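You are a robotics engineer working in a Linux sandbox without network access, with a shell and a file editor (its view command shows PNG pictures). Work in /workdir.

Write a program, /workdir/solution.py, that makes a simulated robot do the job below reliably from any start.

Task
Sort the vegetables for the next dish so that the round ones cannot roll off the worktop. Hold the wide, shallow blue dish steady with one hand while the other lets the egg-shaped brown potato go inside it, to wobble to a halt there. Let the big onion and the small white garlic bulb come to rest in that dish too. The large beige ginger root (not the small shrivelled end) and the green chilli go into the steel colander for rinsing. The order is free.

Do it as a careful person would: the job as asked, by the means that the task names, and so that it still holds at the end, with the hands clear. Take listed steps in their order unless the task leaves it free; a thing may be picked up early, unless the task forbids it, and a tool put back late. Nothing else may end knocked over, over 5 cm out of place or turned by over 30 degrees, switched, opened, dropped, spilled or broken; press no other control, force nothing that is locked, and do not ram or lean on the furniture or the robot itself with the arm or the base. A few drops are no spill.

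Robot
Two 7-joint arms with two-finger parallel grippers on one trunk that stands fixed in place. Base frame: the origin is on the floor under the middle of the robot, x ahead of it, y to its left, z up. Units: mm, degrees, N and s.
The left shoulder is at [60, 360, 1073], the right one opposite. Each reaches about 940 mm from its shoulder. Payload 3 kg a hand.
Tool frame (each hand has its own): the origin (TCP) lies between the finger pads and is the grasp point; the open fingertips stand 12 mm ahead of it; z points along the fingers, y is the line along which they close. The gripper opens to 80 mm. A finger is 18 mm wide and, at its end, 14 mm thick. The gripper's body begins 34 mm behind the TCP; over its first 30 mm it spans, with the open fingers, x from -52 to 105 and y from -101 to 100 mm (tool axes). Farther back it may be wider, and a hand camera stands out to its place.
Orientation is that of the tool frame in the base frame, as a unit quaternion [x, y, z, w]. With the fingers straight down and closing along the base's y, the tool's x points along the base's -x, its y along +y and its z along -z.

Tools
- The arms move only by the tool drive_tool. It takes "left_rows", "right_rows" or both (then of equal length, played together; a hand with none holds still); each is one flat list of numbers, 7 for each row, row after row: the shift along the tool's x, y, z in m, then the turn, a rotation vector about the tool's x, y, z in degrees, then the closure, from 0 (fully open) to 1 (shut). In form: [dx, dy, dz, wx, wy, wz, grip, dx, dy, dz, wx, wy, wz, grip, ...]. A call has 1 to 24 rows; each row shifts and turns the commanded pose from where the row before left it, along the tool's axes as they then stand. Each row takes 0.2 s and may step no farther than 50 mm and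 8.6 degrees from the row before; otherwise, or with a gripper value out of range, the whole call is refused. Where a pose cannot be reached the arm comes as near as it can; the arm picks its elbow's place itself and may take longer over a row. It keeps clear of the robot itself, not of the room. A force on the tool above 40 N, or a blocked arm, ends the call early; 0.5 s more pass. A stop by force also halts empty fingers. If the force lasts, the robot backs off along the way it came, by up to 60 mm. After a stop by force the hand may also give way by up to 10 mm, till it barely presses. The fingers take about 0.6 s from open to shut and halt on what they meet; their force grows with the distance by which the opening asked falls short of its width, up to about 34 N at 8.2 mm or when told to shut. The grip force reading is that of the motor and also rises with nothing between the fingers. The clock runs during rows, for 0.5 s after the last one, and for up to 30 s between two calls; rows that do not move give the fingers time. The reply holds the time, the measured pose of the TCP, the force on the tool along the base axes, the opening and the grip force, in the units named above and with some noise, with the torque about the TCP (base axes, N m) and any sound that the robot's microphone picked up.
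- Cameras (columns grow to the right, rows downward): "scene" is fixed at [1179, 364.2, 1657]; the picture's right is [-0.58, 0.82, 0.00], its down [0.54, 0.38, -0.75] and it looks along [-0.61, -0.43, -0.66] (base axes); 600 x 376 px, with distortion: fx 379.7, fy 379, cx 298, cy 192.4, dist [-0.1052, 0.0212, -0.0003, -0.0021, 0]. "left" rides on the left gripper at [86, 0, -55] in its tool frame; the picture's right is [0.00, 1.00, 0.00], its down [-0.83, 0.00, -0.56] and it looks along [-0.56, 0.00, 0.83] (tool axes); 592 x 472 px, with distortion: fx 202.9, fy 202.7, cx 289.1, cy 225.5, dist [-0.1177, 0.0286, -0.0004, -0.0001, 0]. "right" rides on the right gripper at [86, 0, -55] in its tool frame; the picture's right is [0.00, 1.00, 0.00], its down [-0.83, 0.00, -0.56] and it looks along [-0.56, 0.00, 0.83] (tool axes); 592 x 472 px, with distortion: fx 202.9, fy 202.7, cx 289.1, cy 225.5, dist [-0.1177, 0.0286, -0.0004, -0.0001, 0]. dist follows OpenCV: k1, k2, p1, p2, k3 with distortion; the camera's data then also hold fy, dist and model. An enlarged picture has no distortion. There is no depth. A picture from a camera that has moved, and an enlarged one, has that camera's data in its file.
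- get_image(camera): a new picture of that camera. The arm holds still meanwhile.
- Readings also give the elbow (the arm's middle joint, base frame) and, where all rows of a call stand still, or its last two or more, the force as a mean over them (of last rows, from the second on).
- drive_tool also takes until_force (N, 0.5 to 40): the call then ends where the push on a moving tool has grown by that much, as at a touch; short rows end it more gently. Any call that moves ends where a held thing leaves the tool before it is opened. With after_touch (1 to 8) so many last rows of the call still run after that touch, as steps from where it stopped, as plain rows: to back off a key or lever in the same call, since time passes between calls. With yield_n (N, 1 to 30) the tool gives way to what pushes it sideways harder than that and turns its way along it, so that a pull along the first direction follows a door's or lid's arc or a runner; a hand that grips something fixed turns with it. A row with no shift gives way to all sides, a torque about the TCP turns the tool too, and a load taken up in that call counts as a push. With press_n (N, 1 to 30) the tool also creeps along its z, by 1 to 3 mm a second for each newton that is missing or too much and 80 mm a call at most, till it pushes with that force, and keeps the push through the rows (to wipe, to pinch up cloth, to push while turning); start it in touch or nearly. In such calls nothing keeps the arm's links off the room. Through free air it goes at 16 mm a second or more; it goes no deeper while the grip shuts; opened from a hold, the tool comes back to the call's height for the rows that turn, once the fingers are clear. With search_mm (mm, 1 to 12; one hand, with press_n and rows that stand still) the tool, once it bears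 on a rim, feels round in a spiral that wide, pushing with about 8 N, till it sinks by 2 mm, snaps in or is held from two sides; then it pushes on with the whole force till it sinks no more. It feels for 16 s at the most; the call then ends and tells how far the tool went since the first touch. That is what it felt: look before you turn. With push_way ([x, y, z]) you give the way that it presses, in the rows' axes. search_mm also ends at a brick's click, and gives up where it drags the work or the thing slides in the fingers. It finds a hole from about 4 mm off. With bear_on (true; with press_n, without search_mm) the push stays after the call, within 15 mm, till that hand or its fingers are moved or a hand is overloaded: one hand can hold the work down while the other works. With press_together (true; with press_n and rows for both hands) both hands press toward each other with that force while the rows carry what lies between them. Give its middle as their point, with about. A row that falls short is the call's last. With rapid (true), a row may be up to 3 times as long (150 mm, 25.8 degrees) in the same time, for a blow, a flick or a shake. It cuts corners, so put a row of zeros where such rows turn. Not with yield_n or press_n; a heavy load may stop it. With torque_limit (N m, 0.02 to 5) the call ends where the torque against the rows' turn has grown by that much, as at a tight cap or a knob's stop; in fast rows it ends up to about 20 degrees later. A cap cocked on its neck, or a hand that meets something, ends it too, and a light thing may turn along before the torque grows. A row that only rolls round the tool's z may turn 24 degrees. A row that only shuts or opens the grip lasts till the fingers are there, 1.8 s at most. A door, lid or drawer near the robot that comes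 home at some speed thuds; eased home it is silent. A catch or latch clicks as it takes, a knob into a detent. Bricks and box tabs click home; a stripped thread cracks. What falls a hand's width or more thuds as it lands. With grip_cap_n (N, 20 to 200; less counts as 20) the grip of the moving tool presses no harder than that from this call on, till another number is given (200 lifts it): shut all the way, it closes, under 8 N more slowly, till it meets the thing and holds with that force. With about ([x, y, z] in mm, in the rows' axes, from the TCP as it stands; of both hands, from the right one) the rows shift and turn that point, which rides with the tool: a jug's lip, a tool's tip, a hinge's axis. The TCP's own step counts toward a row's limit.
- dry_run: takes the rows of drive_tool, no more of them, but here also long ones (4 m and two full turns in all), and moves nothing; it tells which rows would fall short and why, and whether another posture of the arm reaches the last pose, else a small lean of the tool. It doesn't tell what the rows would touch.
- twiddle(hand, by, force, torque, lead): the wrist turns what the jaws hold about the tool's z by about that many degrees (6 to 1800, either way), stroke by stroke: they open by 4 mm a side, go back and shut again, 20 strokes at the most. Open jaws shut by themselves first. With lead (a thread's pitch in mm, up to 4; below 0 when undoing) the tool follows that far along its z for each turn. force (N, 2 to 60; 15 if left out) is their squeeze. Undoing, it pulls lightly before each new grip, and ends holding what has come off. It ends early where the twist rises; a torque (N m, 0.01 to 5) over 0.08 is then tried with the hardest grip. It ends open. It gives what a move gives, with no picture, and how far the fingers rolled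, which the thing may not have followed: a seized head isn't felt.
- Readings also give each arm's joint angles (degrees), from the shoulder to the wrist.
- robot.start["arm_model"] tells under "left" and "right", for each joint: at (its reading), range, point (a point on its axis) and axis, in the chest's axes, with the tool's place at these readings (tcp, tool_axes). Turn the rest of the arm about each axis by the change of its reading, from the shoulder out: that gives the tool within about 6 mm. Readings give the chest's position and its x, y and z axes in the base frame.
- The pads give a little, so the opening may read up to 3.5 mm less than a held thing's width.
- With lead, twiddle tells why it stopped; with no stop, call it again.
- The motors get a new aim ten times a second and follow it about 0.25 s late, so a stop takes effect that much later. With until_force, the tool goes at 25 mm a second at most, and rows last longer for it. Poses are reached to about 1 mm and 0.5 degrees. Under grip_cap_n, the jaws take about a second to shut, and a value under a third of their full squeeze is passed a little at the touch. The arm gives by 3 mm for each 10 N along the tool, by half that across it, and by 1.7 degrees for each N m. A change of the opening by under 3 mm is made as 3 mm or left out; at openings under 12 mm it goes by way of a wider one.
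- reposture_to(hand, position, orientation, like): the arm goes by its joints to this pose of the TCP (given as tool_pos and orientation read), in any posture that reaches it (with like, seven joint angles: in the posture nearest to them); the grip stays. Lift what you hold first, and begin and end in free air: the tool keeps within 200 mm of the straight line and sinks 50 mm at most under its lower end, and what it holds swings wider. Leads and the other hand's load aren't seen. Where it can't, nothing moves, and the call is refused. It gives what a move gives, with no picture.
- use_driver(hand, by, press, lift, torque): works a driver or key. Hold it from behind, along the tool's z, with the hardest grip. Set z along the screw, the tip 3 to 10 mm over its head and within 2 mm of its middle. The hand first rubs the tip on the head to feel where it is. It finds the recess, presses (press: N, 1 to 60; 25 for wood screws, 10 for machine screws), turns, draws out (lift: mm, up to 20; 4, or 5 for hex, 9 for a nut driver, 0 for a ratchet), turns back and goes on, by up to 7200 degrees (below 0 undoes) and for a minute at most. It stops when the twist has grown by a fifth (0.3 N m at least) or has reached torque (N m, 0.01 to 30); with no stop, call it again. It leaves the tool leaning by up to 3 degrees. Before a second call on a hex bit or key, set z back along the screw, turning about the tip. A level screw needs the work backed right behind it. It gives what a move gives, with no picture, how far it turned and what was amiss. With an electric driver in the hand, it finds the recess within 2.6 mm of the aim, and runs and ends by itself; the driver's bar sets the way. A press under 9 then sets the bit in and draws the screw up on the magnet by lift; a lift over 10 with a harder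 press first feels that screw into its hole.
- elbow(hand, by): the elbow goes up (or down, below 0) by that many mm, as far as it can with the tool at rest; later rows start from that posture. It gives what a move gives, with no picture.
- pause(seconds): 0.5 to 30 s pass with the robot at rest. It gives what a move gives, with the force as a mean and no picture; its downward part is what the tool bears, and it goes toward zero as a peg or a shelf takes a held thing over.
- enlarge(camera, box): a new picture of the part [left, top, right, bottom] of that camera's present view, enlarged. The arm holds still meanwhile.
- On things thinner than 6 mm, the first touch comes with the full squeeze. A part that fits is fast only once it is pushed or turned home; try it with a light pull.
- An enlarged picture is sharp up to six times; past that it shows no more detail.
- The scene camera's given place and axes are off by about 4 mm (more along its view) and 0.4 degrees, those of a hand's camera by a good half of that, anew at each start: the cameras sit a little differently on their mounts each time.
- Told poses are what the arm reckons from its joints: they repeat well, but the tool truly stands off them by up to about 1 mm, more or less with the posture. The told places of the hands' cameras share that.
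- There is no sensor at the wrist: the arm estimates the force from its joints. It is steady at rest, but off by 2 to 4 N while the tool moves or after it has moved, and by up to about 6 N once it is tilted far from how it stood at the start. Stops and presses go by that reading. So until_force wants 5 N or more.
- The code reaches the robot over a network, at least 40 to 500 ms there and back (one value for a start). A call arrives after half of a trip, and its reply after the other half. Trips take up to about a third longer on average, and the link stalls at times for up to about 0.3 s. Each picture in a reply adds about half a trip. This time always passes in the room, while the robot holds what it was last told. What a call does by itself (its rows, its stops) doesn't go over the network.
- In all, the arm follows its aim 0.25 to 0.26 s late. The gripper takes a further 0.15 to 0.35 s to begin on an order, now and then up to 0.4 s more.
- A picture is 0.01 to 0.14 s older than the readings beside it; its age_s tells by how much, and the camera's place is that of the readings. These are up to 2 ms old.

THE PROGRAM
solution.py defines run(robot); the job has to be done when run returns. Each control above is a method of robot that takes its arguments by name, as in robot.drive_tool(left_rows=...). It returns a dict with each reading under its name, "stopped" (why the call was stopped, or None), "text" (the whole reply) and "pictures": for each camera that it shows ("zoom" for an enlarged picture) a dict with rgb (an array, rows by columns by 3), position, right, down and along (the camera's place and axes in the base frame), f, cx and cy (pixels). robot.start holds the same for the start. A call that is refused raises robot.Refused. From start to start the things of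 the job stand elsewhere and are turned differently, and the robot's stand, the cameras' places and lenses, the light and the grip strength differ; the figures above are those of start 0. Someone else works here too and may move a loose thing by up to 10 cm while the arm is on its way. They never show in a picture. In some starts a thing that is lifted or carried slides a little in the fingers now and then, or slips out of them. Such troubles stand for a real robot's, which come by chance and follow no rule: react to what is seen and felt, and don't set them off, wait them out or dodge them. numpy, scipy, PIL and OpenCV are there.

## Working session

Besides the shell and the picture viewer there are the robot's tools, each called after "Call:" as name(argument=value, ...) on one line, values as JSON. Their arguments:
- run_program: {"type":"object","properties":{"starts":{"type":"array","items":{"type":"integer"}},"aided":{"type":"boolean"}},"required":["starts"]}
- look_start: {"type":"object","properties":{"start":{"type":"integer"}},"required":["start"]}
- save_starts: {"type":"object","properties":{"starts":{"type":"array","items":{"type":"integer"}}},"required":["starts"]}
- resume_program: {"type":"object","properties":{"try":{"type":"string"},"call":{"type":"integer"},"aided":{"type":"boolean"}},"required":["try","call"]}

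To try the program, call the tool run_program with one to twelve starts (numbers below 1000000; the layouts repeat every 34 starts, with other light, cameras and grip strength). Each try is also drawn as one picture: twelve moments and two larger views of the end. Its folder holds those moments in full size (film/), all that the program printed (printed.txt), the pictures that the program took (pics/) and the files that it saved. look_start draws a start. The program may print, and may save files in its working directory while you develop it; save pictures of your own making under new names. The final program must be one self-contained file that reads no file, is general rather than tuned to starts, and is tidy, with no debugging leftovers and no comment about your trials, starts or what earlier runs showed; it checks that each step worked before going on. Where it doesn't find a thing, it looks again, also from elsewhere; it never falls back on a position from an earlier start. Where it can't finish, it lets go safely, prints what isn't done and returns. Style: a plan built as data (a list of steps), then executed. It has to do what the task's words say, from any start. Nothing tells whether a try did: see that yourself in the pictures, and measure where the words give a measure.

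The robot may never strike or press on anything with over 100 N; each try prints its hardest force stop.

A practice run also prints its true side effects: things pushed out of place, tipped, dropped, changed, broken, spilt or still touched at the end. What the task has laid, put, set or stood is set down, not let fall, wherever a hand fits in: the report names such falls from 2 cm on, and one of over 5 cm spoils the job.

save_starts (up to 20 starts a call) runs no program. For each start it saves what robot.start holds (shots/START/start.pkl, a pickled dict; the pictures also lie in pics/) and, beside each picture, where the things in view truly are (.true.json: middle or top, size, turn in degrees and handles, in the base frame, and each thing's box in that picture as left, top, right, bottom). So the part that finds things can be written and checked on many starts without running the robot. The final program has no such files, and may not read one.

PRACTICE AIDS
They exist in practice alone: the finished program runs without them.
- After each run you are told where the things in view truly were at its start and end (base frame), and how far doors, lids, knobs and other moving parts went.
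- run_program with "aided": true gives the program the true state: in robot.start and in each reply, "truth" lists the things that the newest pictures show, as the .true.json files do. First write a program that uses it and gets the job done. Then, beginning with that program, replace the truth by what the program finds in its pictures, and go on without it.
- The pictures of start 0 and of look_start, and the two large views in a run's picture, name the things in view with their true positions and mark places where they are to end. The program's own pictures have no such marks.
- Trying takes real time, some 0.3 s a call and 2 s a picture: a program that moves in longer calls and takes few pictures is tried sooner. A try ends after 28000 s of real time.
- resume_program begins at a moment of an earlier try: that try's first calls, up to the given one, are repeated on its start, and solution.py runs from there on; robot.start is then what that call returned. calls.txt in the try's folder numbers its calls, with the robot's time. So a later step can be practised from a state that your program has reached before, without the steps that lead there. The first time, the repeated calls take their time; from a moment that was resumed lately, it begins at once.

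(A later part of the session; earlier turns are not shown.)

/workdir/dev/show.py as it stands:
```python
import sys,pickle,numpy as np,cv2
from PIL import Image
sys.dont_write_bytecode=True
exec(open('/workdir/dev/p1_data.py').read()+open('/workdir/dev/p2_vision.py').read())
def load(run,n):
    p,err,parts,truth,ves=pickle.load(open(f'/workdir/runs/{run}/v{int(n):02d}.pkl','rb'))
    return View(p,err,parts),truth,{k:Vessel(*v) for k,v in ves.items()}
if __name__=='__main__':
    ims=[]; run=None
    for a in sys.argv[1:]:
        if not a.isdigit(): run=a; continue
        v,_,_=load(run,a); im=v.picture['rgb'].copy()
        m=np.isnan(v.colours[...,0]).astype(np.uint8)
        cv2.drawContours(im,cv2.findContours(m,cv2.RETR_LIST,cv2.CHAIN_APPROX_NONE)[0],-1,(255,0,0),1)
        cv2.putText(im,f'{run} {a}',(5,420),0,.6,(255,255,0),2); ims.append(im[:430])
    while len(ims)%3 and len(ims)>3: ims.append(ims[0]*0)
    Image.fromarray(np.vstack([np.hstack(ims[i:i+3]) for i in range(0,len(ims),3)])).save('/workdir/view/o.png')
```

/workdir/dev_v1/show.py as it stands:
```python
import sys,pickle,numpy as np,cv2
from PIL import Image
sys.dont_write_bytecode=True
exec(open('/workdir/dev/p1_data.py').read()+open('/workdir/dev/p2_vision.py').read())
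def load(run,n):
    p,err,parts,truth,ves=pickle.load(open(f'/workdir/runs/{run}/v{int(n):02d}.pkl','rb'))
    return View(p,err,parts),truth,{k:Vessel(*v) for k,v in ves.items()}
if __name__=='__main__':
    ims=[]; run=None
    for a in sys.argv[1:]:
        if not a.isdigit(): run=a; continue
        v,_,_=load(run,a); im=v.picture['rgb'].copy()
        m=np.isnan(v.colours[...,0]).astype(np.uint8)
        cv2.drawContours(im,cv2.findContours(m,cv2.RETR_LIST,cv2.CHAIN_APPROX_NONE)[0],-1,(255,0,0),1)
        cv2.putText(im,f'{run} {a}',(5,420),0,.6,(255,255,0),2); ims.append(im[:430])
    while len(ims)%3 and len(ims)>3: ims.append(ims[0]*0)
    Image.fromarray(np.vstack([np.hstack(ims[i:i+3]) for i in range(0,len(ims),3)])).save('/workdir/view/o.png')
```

Call:
run_program(starts=[3,5,6,7], aided=true)

```text
start 3: the program ran to its end; ended at 249 s after 149 calls; force stops 0; side effects: none; picture: runs/012_start3/film.png
truly, at the start (base frame, mm): potato middle [606.0, 363.0, 926.0], turned 150.0 degrees; serving dish middle [640.0, -50.0, 922.0], turned -90.0 degrees; onion middle [741.0, 265.0, 939.0], turned 176.0 degrees; garlic bulb middle [753.0, 132.0, 926.0], turned 81.0 degrees; ginger root middle [717.0, -231.0, 914.0], turned 149.0 degrees; colander middle [630.0, -480.0, 962.0], turned -90.0 degrees; chilli middle [619.0, -244.0, 911.0], turned -87.0 degrees
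truly, at the end (base frame, mm): potato middle [640.0, -40.0, 932.0], turned 87.0 degrees; serving dish middle [640.0, -53.0, 922.0], turned -90.0 degrees; onion middle [692.0, -63.0, 971.0], turned 146.0 degrees; garlic bulb middle [617.0, -94.0, 944.0], turned 90.0 degrees; ginger root middle [637.0, -478.0, 939.0], turned 145.0 degrees; colander middle [630.0, -480.0, 962.0], turned -90.0 degrees; chilli middle [608.0, -493.0, 933.0], turned -63.0 degrees; middle burner knob middle [827.0, -350.0, 917.0], turned to 0.0 degrees (shut 0.0, open 170.0); whole chayote middle [890.0, 170.0, 952.0], turned -150.0 degrees; left burner knob middle [827.0, -230.0, 917.0], turned to 0.0 degrees (shut 0.0, open 170.0); whole chayote middle [950.0, 290.0, 955.0], turned -65.0 degrees; kitchen scale tare button middle [845.0, 443.0, 919.0], slid to -0.0 (shut 0.0, open 2.0); wooden board middle [930.0, 215.0, 911.0], turned -88.0 degrees; red silicone spatula middle [943.0, -449.0, 912.0], turned -82.0 degrees; kitchen scale middle [930.0, 500.0, 909.0], turned -89.0 degrees; turner middle [940.0, -15.0, 910.0], turned 0.0 degrees
truly, parts that move: middle burner knob turns from 0 (shut) to 170 (open) degrees: 0 at the start, 0 to 0 on the way, 0 at the end; left burner knob turns from 0 (shut) to 170 (open) degrees: 0 at the start, 0 to 0 on the way, 0 at the end; kitchen scale tare button slides from 0 (shut) to 2 (open) mm: -0 at the start, -0 to -0 on the way, -0 at the end; store cupboard door turns from 0 (shut) to 108 (open) degrees: 0 at the start, 0 to 0 on the way, 0 at the end; right burner knob turns from 0 (shut) to 170 (open) degrees: 0 at the start, 0 to 0 on the way, 0 at the end
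Setback: the colander can't be made out from above
Setback: the right hand fell short: None
Setback: the right hand fell short: None
All the vegetables are sorted.
END potato r13 foot906.0 garlic r47 foot902.0 onion r53 foot926.0

start 5: the program ran to its end; ended at 242 s after 138 calls; force stops 0; side effects: none; picture: runs/012_start5/film.png
truly, at the start (base frame, mm): potato middle [650.0, 251.0, 926.0], turned 6.0 degrees; serving dish middle [632.0, -45.0, 922.0], turned 1.0 degrees; onion middle [693.0, 393.0, 939.0], turned -21.0 degrees; garlic bulb middle [792.0, 310.0, 926.0], turned -97.0 degrees; ginger root middle [716.0, -222.0, 914.0], turned 178.0 degrees; colander middle [680.0, -480.0, 962.0], turned -90.0 degrees; chilli middle [581.0, -239.0, 911.0], turned -81.0 degrees
truly, at the end (base frame, mm): potato middle [625.0, -52.0, 932.0], turned 23.0 degrees; serving dish middle [631.0, -47.0, 922.0], turned 2.0 degrees; onion middle [609.0, 4.0, 974.0], turned -21.0 degrees; garlic bulb middle [683.0, -20.0, 962.0], turned -81.0 degrees; ginger root middle [660.0, -487.0, 945.0], turned 117.0 degrees; colander middle [679.0, -481.0, 962.0], turned -89.0 degrees; chilli middle [680.0, -478.0, 934.0], turned -92.0 degrees; middle burner knob middle [877.0, -350.0, 917.0], turned to 0.0 degrees (shut 0.0, open 170.0); whole chayote middle [940.0, 170.0, 952.0], turned -150.0 degrees; left burner knob middle [877.0, -230.0, 917.0], turned to 0.0 degrees (shut 0.0, open 170.0); kitchen scale tare button middle [895.0, 443.0, 919.0], slid to -0.0 (shut 0.0, open 2.0); whole chayote middle [1000.0, 290.0, 955.0], turned -65.0 degrees; wooden board middle [980.0, 215.0, 911.0], turned -88.0 degrees; red silicone spatula middle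 [993.0, -449.0, 912.0], turned -82.0 degrees
truly, parts that move: middle burner knob turns from 0 (shut) to 170 (open) degrees: 0 at the start, 0 to 0 on the way, 0 at the end; left burner knob turns from 0 (shut) to 170 (open) degrees: 0 at the start, 0 to 0 on the way, 0 at the end; kitchen scale tare button slides from 0 (shut) to 2 (open) mm: -0 at the start, -0 to -0 on the way, -0 at the end; right burner knob turns from 0 (shut) to 170 (open) degrees: 0 at the start, 0 to 0 on the way, 0 at the end; store cupboard door turns from 0 (shut) to 108 (open) degrees: 0 at the start, 0 to 0 on the way, 0 at the end
All the vegetables are sorted.
END potato r8 foot906.0 garlic r59 foot929.0 onion r56 foot934.0

start 6: the program ran to its end; ended at 268 s after 153 calls; force stops 0; side effects: none; picture: runs/012_start6/film.png
truly, at the start (base frame, mm): potato middle [731.0, 302.0, 926.0], turned -32.0 degrees; serving dish middle [690.0, -100.0, 922.0], turned -90.0 degrees; onion middle [721.0, 155.0, 939.0], turned 10.0 degrees; garlic bulb middle [592.0, 66.0, 926.0], turned -173.0 degrees; ginger root middle [763.0, -320.0, 914.0], turned 10.0 degrees; colander middle [680.0, -530.0, 962.0], turned -90.0 degrees; chilli middle [625.0, -298.0, 911.0], turned -21.0 degrees
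truly, at the end (base frame, mm): potato middle [706.0, -114.0, 932.0], turned -95.0 degrees; serving dish middle [690.0, -101.0, 922.0], turned -90.0 degrees; onion middle [654.0, -95.0, 949.0], turned -22.0 degrees; garlic bulb middle [686.0, -52.0, 948.0], turned -140.0 degrees; ginger root middle [695.0, -529.0, 943.0], turned 62.0 degrees; colander middle [680.0, -530.0, 962.0], turned -90.0 degrees; chilli middle [678.0, -530.0, 933.0], turned -104.0 degrees; middle burner knob middle [877.0, -400.0, 917.0], turned to 0.0 degrees (shut 0.0, open 170.0); left burner knob middle [877.0, -280.0, 917.0], turned to 0.0 degrees (shut 0.0, open 170.0); whole chayote middle [940.0, 121.0, 952.0], turned -150.0 degrees; kitchen scale tare button middle [895.0, 394.0, 919.0], slid to -0.0 (shut 0.0, open 2.0); whole chayote middle [1000.0, 240.0, 955.0], turned -65.0 degrees; wooden board middle [980.0, 165.0, 911.0], turned -88.0 degrees; red silicone spatula middle [993.0, -499.0, 912.0], turned -82.0 degrees; kitchen scale middle [980.0, 450.0, 909.0], turned -89.0 degrees
truly, parts that move: middle burner knob turns from 0 (shut) to 170 (open) degrees: 0 at the start, 0 to 0 on the way, 0 at the end; left burner knob turns from 0 (shut) to 170 (open) degrees: 0 at the start, 0 to 0 on the way, 0 at the end; kitchen scale tare button slides from 0 (shut) to 2 (open) mm: -0 at the start, -0 to -0 on the way, -0 at the end; store cupboard door turns from 0 (shut) to 108 (open) degrees: 0 at the start, 0 to 0 on the way, 0 at the end; right burner knob turns from 0 (shut) to 170 (open) degrees: 0 at the start, 0 to 0 on the way, 0 at the end
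Setback: the colander can't be made out from above
Setback: the right hand fell short: None
Setback: the right hand fell short: None
All the vegetables are sorted.
END potato r21 foot900.0 garlic r49 foot901.0 onion r36 foot891.0

start 7: the program ran to its end; ended at 252 s after 141 calls; force stops 1, the hardest at 42 N; side effects: none; picture: runs/012_start7/film.png
truly, at the start (base frame, mm): potato middle [648.0, 157.0, 926.0], turned -45.0 degrees; serving dish middle [740.0, -50.0, 922.0], turned -90.0 degrees; onion middle [817.0, 336.0, 939.0], turned -3.0 degrees; garlic bulb middle [686.0, 291.0, 926.0], turned 70.0 degrees; ginger root middle [821.0, -237.0, 914.0], turned 83.0 degrees; colander middle [730.0, -480.0, 962.0], turned -90.0 degrees; chilli middle [705.0, -243.0, 911.0], turned 49.0 degrees; left burner knob middle [927.0, -230.0, 917.0], turned to 0.0 degrees (shut 0.0, open 170.0)
truly, at the end (base frame, mm): potato middle [733.0, -41.0, 932.0], turned -99.0 degrees; serving dish middle [740.0, -52.0, 922.0], turned -90.0 degrees; onion middle [792.0, -46.0, 970.0], turned -33.0 degrees; garlic bulb middle [680.0, -39.0, 965.0], turned 55.0 degrees; ginger root middle [728.0, -483.0, 943.0], turned -99.0 degrees; colander middle [730.0, -480.0, 962.0], turned -90.0 degrees; chilli middle [711.0, -463.0, 933.0], turned 46.0 degrees; middle burner knob middle [927.0, -350.0, 917.0], turned to 0.0 degrees (shut 0.0, open 170.0); left burner knob middle [927.0, -230.0, 917.0], turned to 0.0 degrees (shut 0.0, open 170.0); whole chayote middle [990.0, 170.0, 952.0], turned -150.0 degrees; kitchen scale tare button middle [945.0, 443.0, 919.0], slid to -0.0 (shut 0.0, open 2.0); whole chayote middle [1050.0, 290.0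, 955.0], turned -65.0 degrees; wooden board middle [1030.0, 215.0, 911.0], turned -88.0 degrees
truly, parts that move: left burner knob turns from 0 (shut) to 170 (open) degrees: 0 at the start, 0 to 0 on the way, 0 at the end; middle burner knob turns from 0 (shut) to 170 (open) degrees: 0 at the start, 0 to 0 on the way, 0 at the end; kitchen scale tare button slides from 0 (shut) to 2 (open) mm: -0 at the start, -0 to -0 on the way, -0 at the end; store cupboard door turns from 0 (shut) to 108 (open) degrees: 0 at the start, 0 to 0 on the way, 0 at the end; right burner knob turns from 0 (shut) to 170 (open) degrees: 0 at the start, 0 to 0 on the way, 0 at the end
Setback: the right hand fell short: stopped in row 7 (right hand): the force on the tool passed its limit at 42 N (the readings are from after the stop) (hand on the other arm); the commanded pose is now the measured one
Setback: the right hand fell short: None
All the vegetables are sorted.
END potato r13 foot905.0 garlic r61 foot938.0 onion r52 foot925.0
```

```bash
cd /workdir && for s in 3 6 7; do echo "=== $s"; grep -n -B7 -A3 Setback runs/012_start$s/log.txt | cut -c1-230; done
```

```text
=== 3
70-  #54 t93.4 r n3  -> [ 689.4 -350.5 1179.6   -0.1    7.8   -0.5] w78.1 g0.0 F[0.8, 0.3, 2.0] j[2, 19, -2, 76, 1, 93, 0] el-356 
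71-LOOK v17 right colander~[ 0.2 -1.7] dish~[ 0.2 -2.4]
72-  #56 t96.6 r n8  -> [ 674.6 -456.6 1163.3   29.8   20.2    0.3] w78.1 g0.1 F[0.7, 1.1, 0.9] j[-3, 24, -2, 70, -11, 102, -36] el-374 
73-LOOK v18 right ginger@col~[-3.6  1.3]
74-  #58 t99.7 r n8  -> [ 690.4 -349.8 1180.2    0.     8.4   -0.1] w78.1 g0.1 F[-0.2, -0.2, 0.7] j[2, 20, -2, 74, 1, 94, 0] el-355 
75-LOOK v19 left dish~[ 0.2 -0.2] garlic~[0.5 0.1] onion~[0.  0.9] potato~[-1.6  0.7]
76-LOOK v20 right colander~[ 0.2 -1.4] dish~[ 0.  -2.3]
77:Setback: the colander can't be made out from above
78-== Step(vegetable='ginger', vessel='colander', steadied=False, room_for=None)
79-== Step(vegetable='potato', vessel='dish', steadied=True, room_for=None)
80-choose_grasp left ['potato'] [604.4 363.6 929.  -35.    0.    0. ] open 80 cost 14.1 w 62.11520270721136 (0.0s)
--
117-  #89 t151.7 l n1  -> [ 639.8  -26.2 1064.9  -90.2  -20.2   -0. ] w77.9 g0.0 F[2.7, 2.3, -0.3] j[9, 23, 24, 94, 10, 54, -64] el296 
118-  #90 t153.4 l n5  -> [ 639.4  -50.7 1094.5  -89.7    0.4   -0.1] w77.9 g0.0 F[1.7, 1.6, -2.5] j[22, 31, 19, 72, -10, 78, -49] el248 
119-   truth moved potato [640. -32. 942.] [639. -41. 932.] tilt 0
120-LOOK v29 left dish~[0.  0.7] potato@dis~[1.1 3. ]
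121-LOOK v30 left dish~[0.  0.7] potato@dis~[1.1 3. ]
122-  #94 t157.7 r n1  -> [ 623.  -145.7  942.9   -9.8    0.2  -29.6] w66.2 g0.1 F[1.5, 1.8, -0.5] j[8, 15, 9, 122, 43, 37, -7] el-324 
123-  #95 t159.9 r n7  -> [ 622.3 -152.  1052.6  -10.3    1.2  -29.6] w66.2 g0.0 F[0.3, -14.1, -26.2] j[8, 5, 7, 119, 36, 49, 3] el-335 
124:Setback: the right hand fell short: None
125-  #96 t161.1 r n3  -> [ 621.7 -153.8 1063.3  -10.6    1.4  -29.4] w66.2 g0.1 F[0.8, -17.5, -28.7] j[8, 4, 7, 118, 35, 51, 4] el-336 
126-  #97 t162.3 r n1  -> [ 622.2 -154.  1063.7  -10.6    1.   -29.5] w80.1 g0.1 F[-0.1, -17.2, -28.5] j[8, 4, 7, 119, 35, 50, 4] el-336 
127-== Step(vegetable='potato', vessel='dish', steadied=True, room_for=None)
128-== Step(vegetable='garlic', vessel='dish', steadied=False, room_for='onion')
129-choose_grasp left ['garlic'] [ 751.7  131.   920.6 -150.    20.     0. ] open 78 cost 11.5 w 55.98560287612603 (0.0s)
130-choose_grasp right ['garlic'] [751.9 130.3 928.5  15.  -20.  -12. ] open 78 cost 42.2 w 55.98560287612603 (0.0s)
131-  #98 t164.9 r n9  -> [ 690.6 -341.6 1193.7    0.6    7.1   -0.4] w80.1 g0.0 F[-0.1, 1.2, 0.5] j[2, 19, -1, 73, 1, 94, 1] el-355 
132:Setback: the right hand fell short: None
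133-== Step(vegetable='garlic', vessel='dish', steadied=False, room_for='onion')
134-choose_grasp left ['garlic'] [ 751.7  131.   920.6 -150.    20.     0. ] open 78 cost 11.4 w 55.98560287612603 (0.0s)
135-choose_grasp right ['garlic'] [751.9 130.3 928.5  15.  -20.  -12. ] open 78 cost 42.0 w 55.98560287612603 (0.0s)
=== 6
70-LOOK v17 right colander~[-1.2  0.4] dish~[ 1.  -0.2] garlic~[ 3.  -1.7] ginger@col~[ 2.3 -4.6]
71-  #54 t97.6 r n12  -> [ 704.9 -485.5 1163.2   60.3   20.1   -0.2] w78.0 g0.2 F[0.4, -0.3, -0.4] j[-8, 25, 4, 71, -20, 93, -64] el-384 
72-LOOK v18 right
73-  #56 t101.7 r n12  -> [ 690.3 -349.6 1180.2   -0.1    7.8   -0.1] w78.0 g0.0 F[0.5, -0.1, -0.1] j[-1, 19, 2, 75, -1, 93, 1] el-360 
74-   OFF dish 19 [-3.8 -1.6] slant 1.24
75-LOOK v19 left dish~[-3.8 -1.6] garlic~[-1.8 -0.3] onion~[-4.1  1.2] potato~[-1.2 -2.4]
76-LOOK v20 right colander~[-1.2  0.8] dish~[ 1.  -0.1] garlic~[ 2.8 -1.3] ginger@col~[ 2.3 -4.6]
77:Setback: the colander can't be made out from above
78-== Step(vegetable='ginger', vessel='colander', steadied=False, room_for=None)
79-== Step(vegetable='potato', vessel='dish', steadied=True, room_for=None)
80-choose_grasp left ['potato'] [729.6 299.4 929.  -35.    0.    0. ] open 80 cost 12.8 w 62.11350265372384 (0.0s)
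--
117-  #88 t157.3 l n1  -> [ 688.5  -74.  1064.3  -90.2  -29.9   -0.1] w80.0 g0.0 F[-0.2, 2.1, -1.9] j[8, 35, 29, 80, 12, 53, -66] el286 
118-  #89 t160.5 l n13  -> [ 654.1 -103.  1087.2 -117.2    6.1  -12.7] w80.0 g0.1 F[-1.9, -0.6, 0.0] j[26, 33, 20, 74, -22, 65, -69] el232 
119-   truth moved potato [689. -76. 947.] [ 692. -105.  932.] tilt 0
120-LOOK v30 left dish~[-0.8  0.3] potato@dis~[-0.3 -2.7]
121-LOOK v31 left dish~[-0.8  0.3] potato@dis~[-0.4 -2.7]
122-  #93 t165.2 r n1  -> [ 672.8 -193.3  943.4  -10.    -0.2  -30. ] w65.5 g0.1 F[0.1, 0.8, -1.1] j[0, 21, 11, 114, 38, 41, -8] el-344 
123-  #94 t167.3 r n7  -> [ 672.2 -198.7 1056.   -10.5    0.6  -29.6] w65.5 g0.0 F[-2.5, -10.3, -17.9] j[0, 12, 10, 110, 33, 54, 1] el-347 
124:Setback: the right hand fell short: None
125-  #95 t168.6 r n3  -> [ 671.7 -200.  1063.1  -10.7    0.9  -29.4] w65.5 g0.0 F[-1.4, -12.8, -20.6] j[0, 11, 9, 110, 33, 55, 2] el-347 
126-  #96 t169.8 r n1  -> [ 672.1 -200.2 1063.3  -10.3    0.9  -29.5] w79.6 g0.2 F[-1.4, -12.6, -19.8] j[0, 11, 9, 109, 33, 55, 1] el-348 
127-== Step(vegetable='potato', vessel='dish', steadied=True, room_for=None)
128-== Step(vegetable='garlic', vessel='dish', steadied=False, room_for='onion')
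129-choose_grasp left ['garlic'] [ 593.    62.4  921.  -115.     0.     0. ] open 78 cost 10.2 w 55.98560287612603 (0.0s)
130-choose_grasp right ['garlic'] [593.   62.4 921.  -10.    0.    0. ] open 78 cost 10.4 w 55.98560287612603 (0.0s)
131-  #97 t172.2 r n8  -> [ 689.4 -344.2 1189.9    0.4    6.8   -0.5] w79.6 g0.0 F[0.7, 1.3, -0.1] j[-1, 18, 3, 75, 0, 93, 1] el-359 
132:Setback: the right hand fell short: None
133-== Step(vegetable='garlic', vessel='dish', steadied=False, room_for='onion')
134-choose_grasp left ['garlic'] [ 593.    62.4  921.  -115.     0.     0. ] open 78 cost 10.2 w 55.98560287612603 (0.0s)
135-choose_grasp right ['garlic'] [593.   62.4 921.   -5.    0.    0. ] open 78 cost 10.1 w 55.98560287612603 (0.0s)
=== 7
109-  #82 t144.9 l n1  -> [ 730.6  -23.4 1064.9  -89.8  -30.6   -0. ] w77.3 g0.1 F[-0.9, -2.7, -1.0] j[4, 38, 29, 75, 12, 57, -70] el302 
110-  #83 t149.2 l n18  -> [ 699.6  -34.2 1088.6 -150.4   10.1  -11.5] w77.3 g0.0 F[-1.6, -0.6, -0.2] j[12, 31, 27, 80, -20, 58, -109] el276 
111-   truth moved potato [731. -25. 950.] [733. -41. 932.] tilt 0
112-LOOK v25 left dish~[2.  1.4] potato@dis~[ 1.8 -1.9]
113-LOOK v26 left dish~[2.  1.5] potato@dis~[ 1.8 -1.9]
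114-  #87 t153.7 r n1  -> [ 720.5 -142.7  942.6   -9.7    0.   -30.1] w65.9 g0.0 F[0.4, 1.0, 1.4] j[4, 30, 11, 101, 34, 42, -1] el-328 
115-  #88 t155.7 r n7  -> [ 719.8 -151.8 1026.   -10.6    1.2  -28.3] w65.9 g0.0 F[0.8, 0.5, -1.0] j[4, 23, 9, 98, 29, 52, 7] el-332 STOP stopped in row 7 (right hand): the force on the tool passed its limit at 42 N (the readings 
116:Setback: the right hand fell short: stopped in row 7 (right hand): the force on the tool passed its limit at 42 N (the readings are from after the stop) (hand on the other arm); the commanded pose is now the measured one
117-  #89 t157.1 r n4  -> [ 720.4 -153.9 1057.8  -11.     2.4  -28.5] w65.9 g0.1 F[2.6, -5.5, -13.1] j[4, 22, 9, 95, 29, 57, 9] el-334 
118-== Step(vegetable='potato', vessel='dish', steadied=True, room_for=None)
119-== Step(vegetable='garlic', vessel='dish', steadied=False, room_for='onion')
120-choose_grasp left ['garlic'] [ 684.8  289.7  920.9 -150.    10.     0. ] open 78 cost 9.4 w 55.98560287612603 (0.0s)
121-  #90 t159.6 r n8  -> [ 688.8 -346.8 1187.     0.4    6.9    0.2] w65.9 g0.1 F[-0.1, -0.4, 0.7] j[1, 18, 1, 76, 0, 93, 1] el-357 
122:Setback: the right hand fell short: None
123-  #91 t160.7 r n1  -> [ 688.7 -346.2 1187.6    0.6    6.8    0.2] w79.9 g0.0 F[1.4, -0.4, 0.2] j[1, 18, 1, 76, 0, 93, 1] el-357 
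124-== Step(vegetable='garlic', vessel='dish', steadied=False, room_for='onion')
125-choose_grasp left ['garlic'] [ 684.8  289.7  920.9 -150.    10.     0. ] open 78 cost 9.3 w 55.98560287612603 (0.0s)
```

View /workdir/runs/012_start7/film.png

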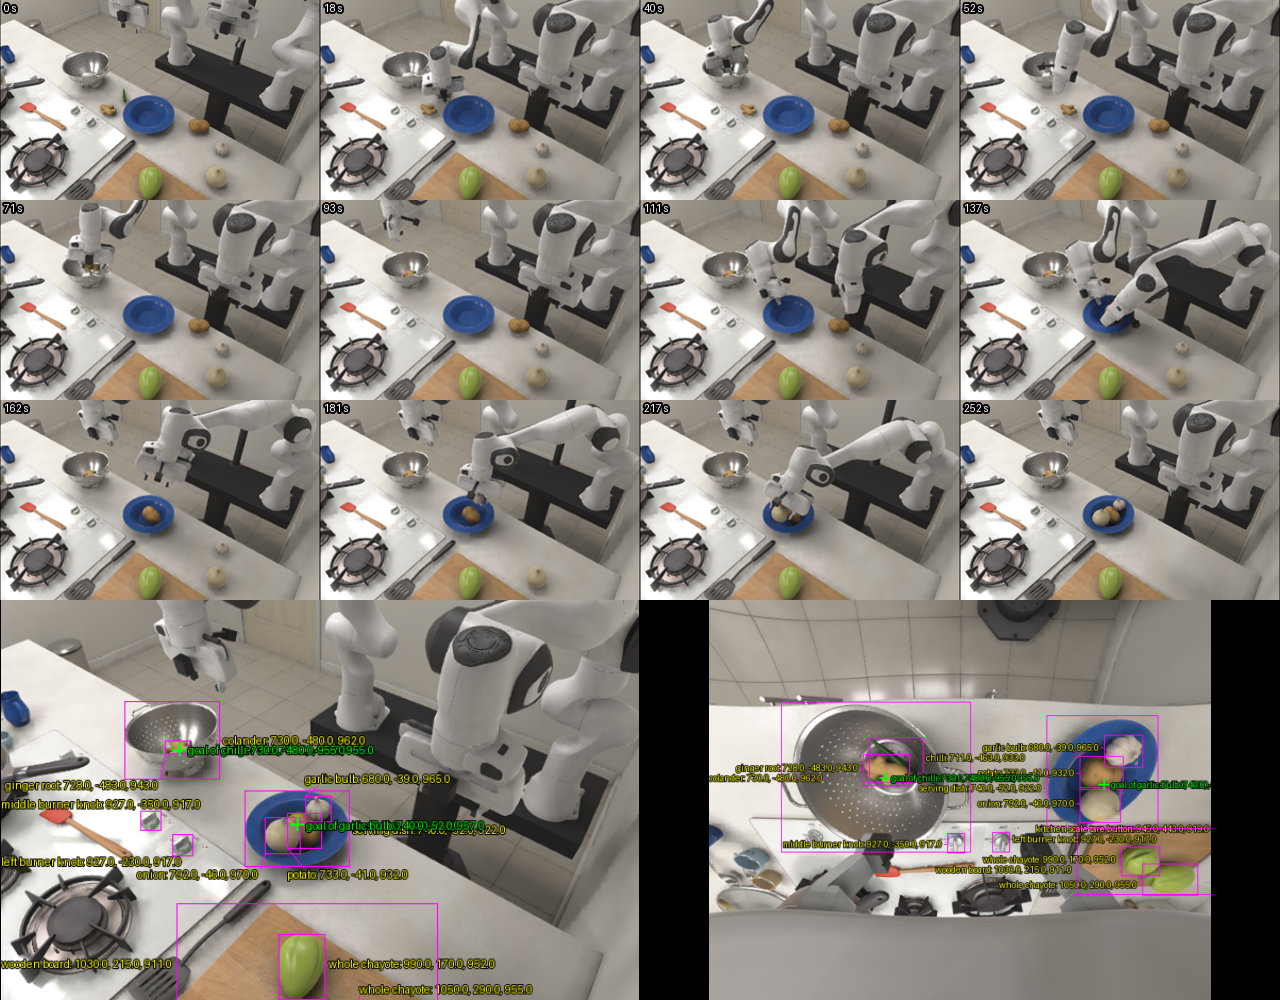

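```bash
cd /workdir && python3 dev/show.py 012_start3 16 18 20 012_start6 16 18 20 && for s in 3 5 6 7; do echo == $s; grep -E "LOOK|OFF|has_moved|choose_release" runs/012_start$s/log.txt | cut -c1-170; done | head -150
```

```text
== 3
LOOK v01 left dish~[ 0.5 -0.7] garlic~[ 0.8 -0.2] onion~[0.  0.9] potato~[-1.6  0.7]
LOOK v02 right chilli~[ 0. -4.] colander~[ 0.  -1.4] dish~[-0.2 -2.3] ginger~[-4.   0.7]
LOOK v03 right chilli~[-0.5 -2.9] dish~[-0.8 -1.5] ginger~[-6.   2.3]
LOOK v04 right chilli~[-0.3 -3.3]
choose_release right ['chilli'] [ 629.5 -482.4  954.9  -75.     0.     0. ] open 29 cost 0.0 w None (0.1s)
has_moved colander {'if_unseen': True} False views 5 5
has_moved colander {} False views 6 7
LOOK v08 right chilli@col~[ 1.3 -2.9] colander~[-0.8 -1.7]
LOOK v09 right chilli@col~[ 1.4 -3.1] colander~[-0.8 -1.6]
LOOK v10 right dish~[ 0. -1.] ginger~[-4.8  2. ]
LOOK v11 right ginger~[-5.4  2.7]
choose_release right ['ginger'] [ 629.1 -482.4  958.2  -30.     0.     0. ] open 78 cost 0.0 w None (0.1s)
has_moved colander {'if_unseen': True} False views 12 12
has_moved colander {} False views 13 14
LOOK v15 right ginger@col~[-4.5  0.4]
LOOK v16 left dish~[0.2 0.1] garlic~[ 0.8 -0.1] onion~[-0.   0.9] potato~[-1.5  0.6]
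LOOK v17 right colander~[ 0.2 -1.7] dish~[ 0.2 -2.4]
LOOK v18 right ginger@col~[-3.6  1.3]
LOOK v19 left dish~[ 0.2 -0.2] garlic~[0.5 0.1] onion~[0.  0.9] potato~[-1.6  0.7]
LOOK v20 right colander~[ 0.2 -1.4] dish~[ 0.  -2.3]
LOOK v21 right dish~[-0.2 -1.2]
LOOK v22 right dish~[-0.2 -0.8]
has_moved dish {} False views 23 23
LOOK v24 left dish~[-0.2  1.2] potato~[-2.8  2.2]
LOOK v25 left dish~[-0.2  2.2] potato~[-4.3  2.6]
choose_release left ['potato'] [640.5 -25.9 943.2 -90.  -20.    0. ] open 78 cost 0.0 w None (3.1s)
has_moved dish {'if_unseen': False} False views 26 26
has_moved dish {} False views 27 28
LOOK v29 left dish~[0.  0.7] potato@dis~[1.1 3. ]
LOOK v30 left dish~[0.  0.7] potato@dis~[1.1 3. ]
LOOK v31 left garlic~[ 1.  -0.3] onion~[ 2.1 -2.3]
LOOK v32 left garlic~[ 1.2 -0.2] onion~[ 1.9 -1.5]
choose_release left ['garlic'] [ 616.2 -104.9  949.8 -150.   -10.   -12. ] open 67 cost 0.0 w None (1.6s)
has_moved dish {'if_unseen': True} False views 33 34
has_moved dish {} False views 35 36
LOOK v37 left dish~[0.2 0.6] garlic@dis~[-2.6 -7.2] potato@dis~[0.1 1.7]
LOOK v38 left dish~[0.2 0.6] garlic@dis~[-2.6 -7.4] potato@dis~[0.1 1.6]
LOOK v39 left onion~[2.2 1.1]
LOOK v40 left onion~[2.  1.2]
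choose_release left ['onion'] [ 691.9  -58.8  972.3 -165.    20.     0. ] open 80 cost 0.0 w None (1.5s)
has_moved dish {'if_unseen': True} False views 41 41
has_moved dish {} False views 42 42
   OFF colander 43 [-167.8  493.8] slant 1.42
LOOK v43 left colander~[-167.8  493.8] dish~[0.2 0.4] garlic@dis~[-2.8 -7.5] onion@dis~[-2.2  1.8] potato@dis~[-2.7  3. ]
   OFF colander 44 [-167.8  493.8] slant 1.42
LOOK v44 left colander~[-167.8  493.8] dish~[0.2 0.4] garlic@dis~[-2.6 -7.4] onion@dis~[-2.1  1.8] potato@dis~[-2.6  3. ]
LOOK v45 left dish~[ 0.2 -0. ] garlic@dis~[-5.  -8.3] potato@dis~[ 0.3 -3.3]
LOOK v46 right colander~[-1.  -0.6] dish~[-0.5 -1.8] garlic@dis~[ -9.2 -23.5] onion@dis~[-2.   1.8]
LOOK v47 right dish~[-1.2 -0.7] garlic@dis~[-3.9 -8. ] onion@dis~[-3.1  0.8] potato@dis~[-2.   1.1]
== 5
LOOK v01 left dish~[-0.2 -2.6] garlic~[0.5 0.7] onion~[-0.3 -1.9] potato~[2.1 0.6]
LOOK v02 right chilli~[-0.6 -3.5] colander~[-2.  -0.7] dish~[-1.2 -0.8] ginger~[-6.4 -1.2]
LOOK v03 right chilli~[-0.2 -4.4] ginger~[-7.2 -2. ]
LOOK v04 right chilli~[ 0.2 -6.9] ginger~[-8.4 -2.4]
choose_release right ['chilli'] [ 677.6 -480.7  950.7   90.     0.     0. ] open 29 cost 0.0 w None (0.1s)
has_moved colander {'if_unseen': True} False views 5 5
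has_moved colander {} False views 6 7
LOOK v08 right chilli@col~[-2.3 -3.4] colander~[-2.  -1.1] ginger~[-6.1 -2.1]
LOOK v09 right chilli@col~[-2.3 -3.6] colander~[-2.  -1.4] ginger~[-6.3 -2.1]
LOOK v10 right dish~[-0.8 -1. ] ginger~[-6.3 -1.1]
LOOK v11 right ginger~[-7.3 -1.5]
choose_release right ['ginger'] [ 670.3 -477.6  967.9    0.    10.     0. ] open 79 cost 0.0 w None (0.1s)
has_moved colander {'if_unseen': True} False views 12 12
has_moved colander {} False views 13 14
LOOK v15 right colander~[-1.5 -2.8] ginger@col~[1.2 2. ]
LOOK v16 right colander~[-1.5 -1.9] ginger@col~[1.3 2.2]
LOOK v17 right dish~[-1.2 -0.5]
LOOK v18 right dish~[-1.5 -0.2]
has_moved dish {} False views 19 19
LOOK v20 left dish~[-0.5  1.8] onion~[-1.4 -2.6] potato~[1.  0.5]
LOOK v21 left dish~[-0.5  1.8] potato~[0.4 0.3]
choose_release left ['potato'] [643.3 -32.  943.9  30.   30.   12. ] open 78 cost 0.0 w None (3.6s)
has_moved dish {'if_unseen': False} False views 22 22
has_moved dish {} False views 23 23
LOOK v24 left dish~[0.5 0.6] potato@dis~[3.1 1. ]
   OFF colander 25 [251.2 388. ] slant 2.43
LOOK v25 left dish~[0.5 0.4] potato@dis~[3.1 1. ]
LOOK v26 left garlic~[0.2 0.9] onion~[ 1.2 -2.1]
LOOK v27 left garlic~[0.5 1. ]
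choose_release left ['garlic'] [684.6 -17.1 956.8  30.  -10.    0. ] open 66 cost 0.0 w None (1.3s)
has_moved dish {'if_unseen': True} False views 28 29
has_moved dish {} False views 30 31
LOOK v32 left dish~[ 0.  -0.2] garlic@dis~[7. 3.] potato@dis~[1.9 1.2]
LOOK v33 left dish~[-0.2  0. ] garlic@dis~[7. 3.] potato@dis~[1.8 1.3]
   OFF colander 34 [-185.5  797.8] slant 1.29
LOOK v34 left colander~[-185.5  797.8] onion~[-0.3 -0.4]
LOOK v35 left onion~[-0.3 -0.4]
choose_release left ['onion'] [608.7   3.5 972.7  45.   20.    0. ] open 80 cost 0.0 w None (1.6s)
has_moved dish {'if_unseen': True} False views 36 36
has_moved dish {} False views 37 37
LOOK v38 left dish~[ 0.2 -0.1] garlic@dis~[7.  3.5] onion@dis~[ 1.2 -1.3] potato@dis~[ 2.2 -0.2]
LOOK v39 left dish~[ 0.  -0.2] garlic@dis~[-1.2 13.5] onion@dis~[ 1.2 -1.3] potato@dis~[ 2.2 -0.3]
LOOK v40 left dish~[ 0.  -1.6] garlic@dis~[7.1 2.1] onion@dis~[  1.3 -21.4]
LOOK v41 right colander~[-2.  -0.2] dish~[-1.  -0.4] garlic@dis~[1.2 4.2] potato@dis~[0.8 0.4]
LOOK v42 right dish~[-2.  -0.1] garlic@dis~[5.8 3.4] onion@dis~[-0.4 -1.6] potato@dis~[ 0.9 -1. ]
== 6
   OFF dish 1 [-4.  -1.8] slant 1.24
LOOK v01 left dish~[-4.  -1.8] garlic~[-1.8 -0.2] onion~[-4.2  1.3] potato~[-1.2 -2.3]
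LOOK v02 right chilli~[ 1.8 -1.2] colander~[-1.5  0.2] dish~[ 1.2 -0.2] garlic~[ 2.8 -1.4] ginger~[ 3.4 -0.8]
LOOK v03 right chilli~[ 1.3 -0.1] dish~[0.5 1. ]
LOOK v04 right chilli~[ 1.8 -0.2]
choose_release right ['chilli'] [ 678.1 -527.4  956.   -90.    10.     0. ] open 28 cost 0.0 w None (0.1s)
has_moved colander {'if_unseen': True} False views 5 5
has_moved colander {} False views 6 7
LOOK v08 right chilli@col~[ 0.7 -1. ] colander~[1.  0.7] ginger~[ 6.2 -0.7]
LOOK v09 right chilli@col~[ 0.6 -1. ] colander~[1. 1.] ginger~[ 6.  -0.9]
LOOK v10 right dish~[0.2 0.5] ginger~[ 3.2 -0.7]
LOOK v11 right ginger~[ 3.4 -0.5]
choose_release right ['ginger'] [ 680.5 -528.6  959.1   60.     0.     0. ] open 78 cost 0.0 w None (0.1s)
has_moved colander {'if_unseen': True} False views 12 12
has_moved colander {} False views 13 14
LOOK v15 right
   OFF dish 16 [-3.8 -1.6] slant 1.24
LOOK v16 left dish~[-3.8 -1.6] garlic~[-1.8 -0.1] onion~[-4.1  0.9] potato~[-1.2 -2.4]
LOOK v17 right colander~[-1.2  0.4] dish~[ 1.  -0.2] garlic~[ 3.  -1.7] ginger@col~[ 2.3 -4.6]
LOOK v18 right
   OFF dish 19 [-3.8 -1.6] slant 1.24
LOOK v19 left dish~[-3.8 -1.6] garlic~[-1.8 -0.3] onion~[-4.1  1.2] potato~[-1.2 -2.4]
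LOOK v20 right colander~[-1.2  0.8] dish~[ 1.  -0.1] garlic~[ 2.8 -1.3] ginger@col~[ 2.3 -4.6]
LOOK v21 right dish~[-0.2  0.8] garlic~[ 1.  -3.6]
LOOK v22 right dish~[-0.2  0.8]
has_moved dish {} False views 23 23
LOOK v24 left dish~[-0.2  1.8] potato~[-0.5 -0.3]
LOOK v25 left dish~[-0.2  1.8] potato~[-1.1 -0.1]
choose_release left ['potato'] [688.8 -74.3 949.4 -90.  -30.    0. ] open 77 cost 0.0 w None (2.9s)
has_moved dish {'if_unseen': False} False views 26 27
has_moved dish {} False views 28 29
LOOK v30 left dish~[-0.8  0.3] potato@dis~[-0.3 -2.7]
LOOK v31 left dish~[-0.8  0.3] potato@dis~[-0.4 -2.7]
LOOK v32 left garlic~[ 0.2 -0. ]
LOOK v33 left garlic~[0.  0.8]
choose_release left ['garlic'] [683.2 -45.6 959.2 -90.  -10.    0. ] open 68 cost 0.0 w None (1.3s)
has_moved dish {'if_unseen': True} False views 34 34
has_moved dish {} False views 35 36
LOOK v37 left dish~[-0.5 -0.6] garlic@dis~[0.6 3.5] potato@dis~[-0.2 -5.6]
LOOK v38 left dish~[-0.5 -0.6] garlic@dis~[5.  1.4] potato@dis~[-0.2 -5.5]
LOOK v39 left dish~[-0.5 -0.4] garlic@dis~[-0.7  3.6] potato@dis~[-0.2 -5.6]
LOOK v40 left dish~[-0.5 -0.6] garlic@dis~[-0.7  3.5] potato@dis~[-0.2 -5.8]
LOOK v41 left onion~[-0.   0.7]
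LOOK v42 left onion~[0.3 0.8]
choose_release left ['onion'] [ 633.4  -91.   971.  -150.    20.     0. ] open 80 cost 0.0 w None (1.7s)
has_moved dish {'if_unseen': True} False views 43 43
has_moved dish {} False views 44 44
LOOK v45 left dish~[-0.5 -0.4] garlic@dis~[7.4 1.8] onion@dis~[-6.2 -0.6] potato@dis~[ 1.1 -4.3]
LOOK v46 left dish~[-0.5 -0.5] garlic@dis~[9.  2.5] onion@dis~[-6.2 -0.6] potato@dis~[ 0.9 -4.1]
   OFF dish 47 [-4.  -1.2] slant 1.24
LOOK v47 left dish~[-4.  -1.2]
LOOK v48 right colander~[-1.5  0.4] dish~[ 0.5 -0. ] ginger@col~[ 1.9 -5.3] onion@dis~[-5.3 -3.9] potato@dis~[ 0.5 -2.9]
LOOK v49 right dish~[-0.8  0.8] garlic@dis~[9.9 3. ] onion@dis~[-6.2  0.3] potato@dis~[ 0.9 -3.3]
```

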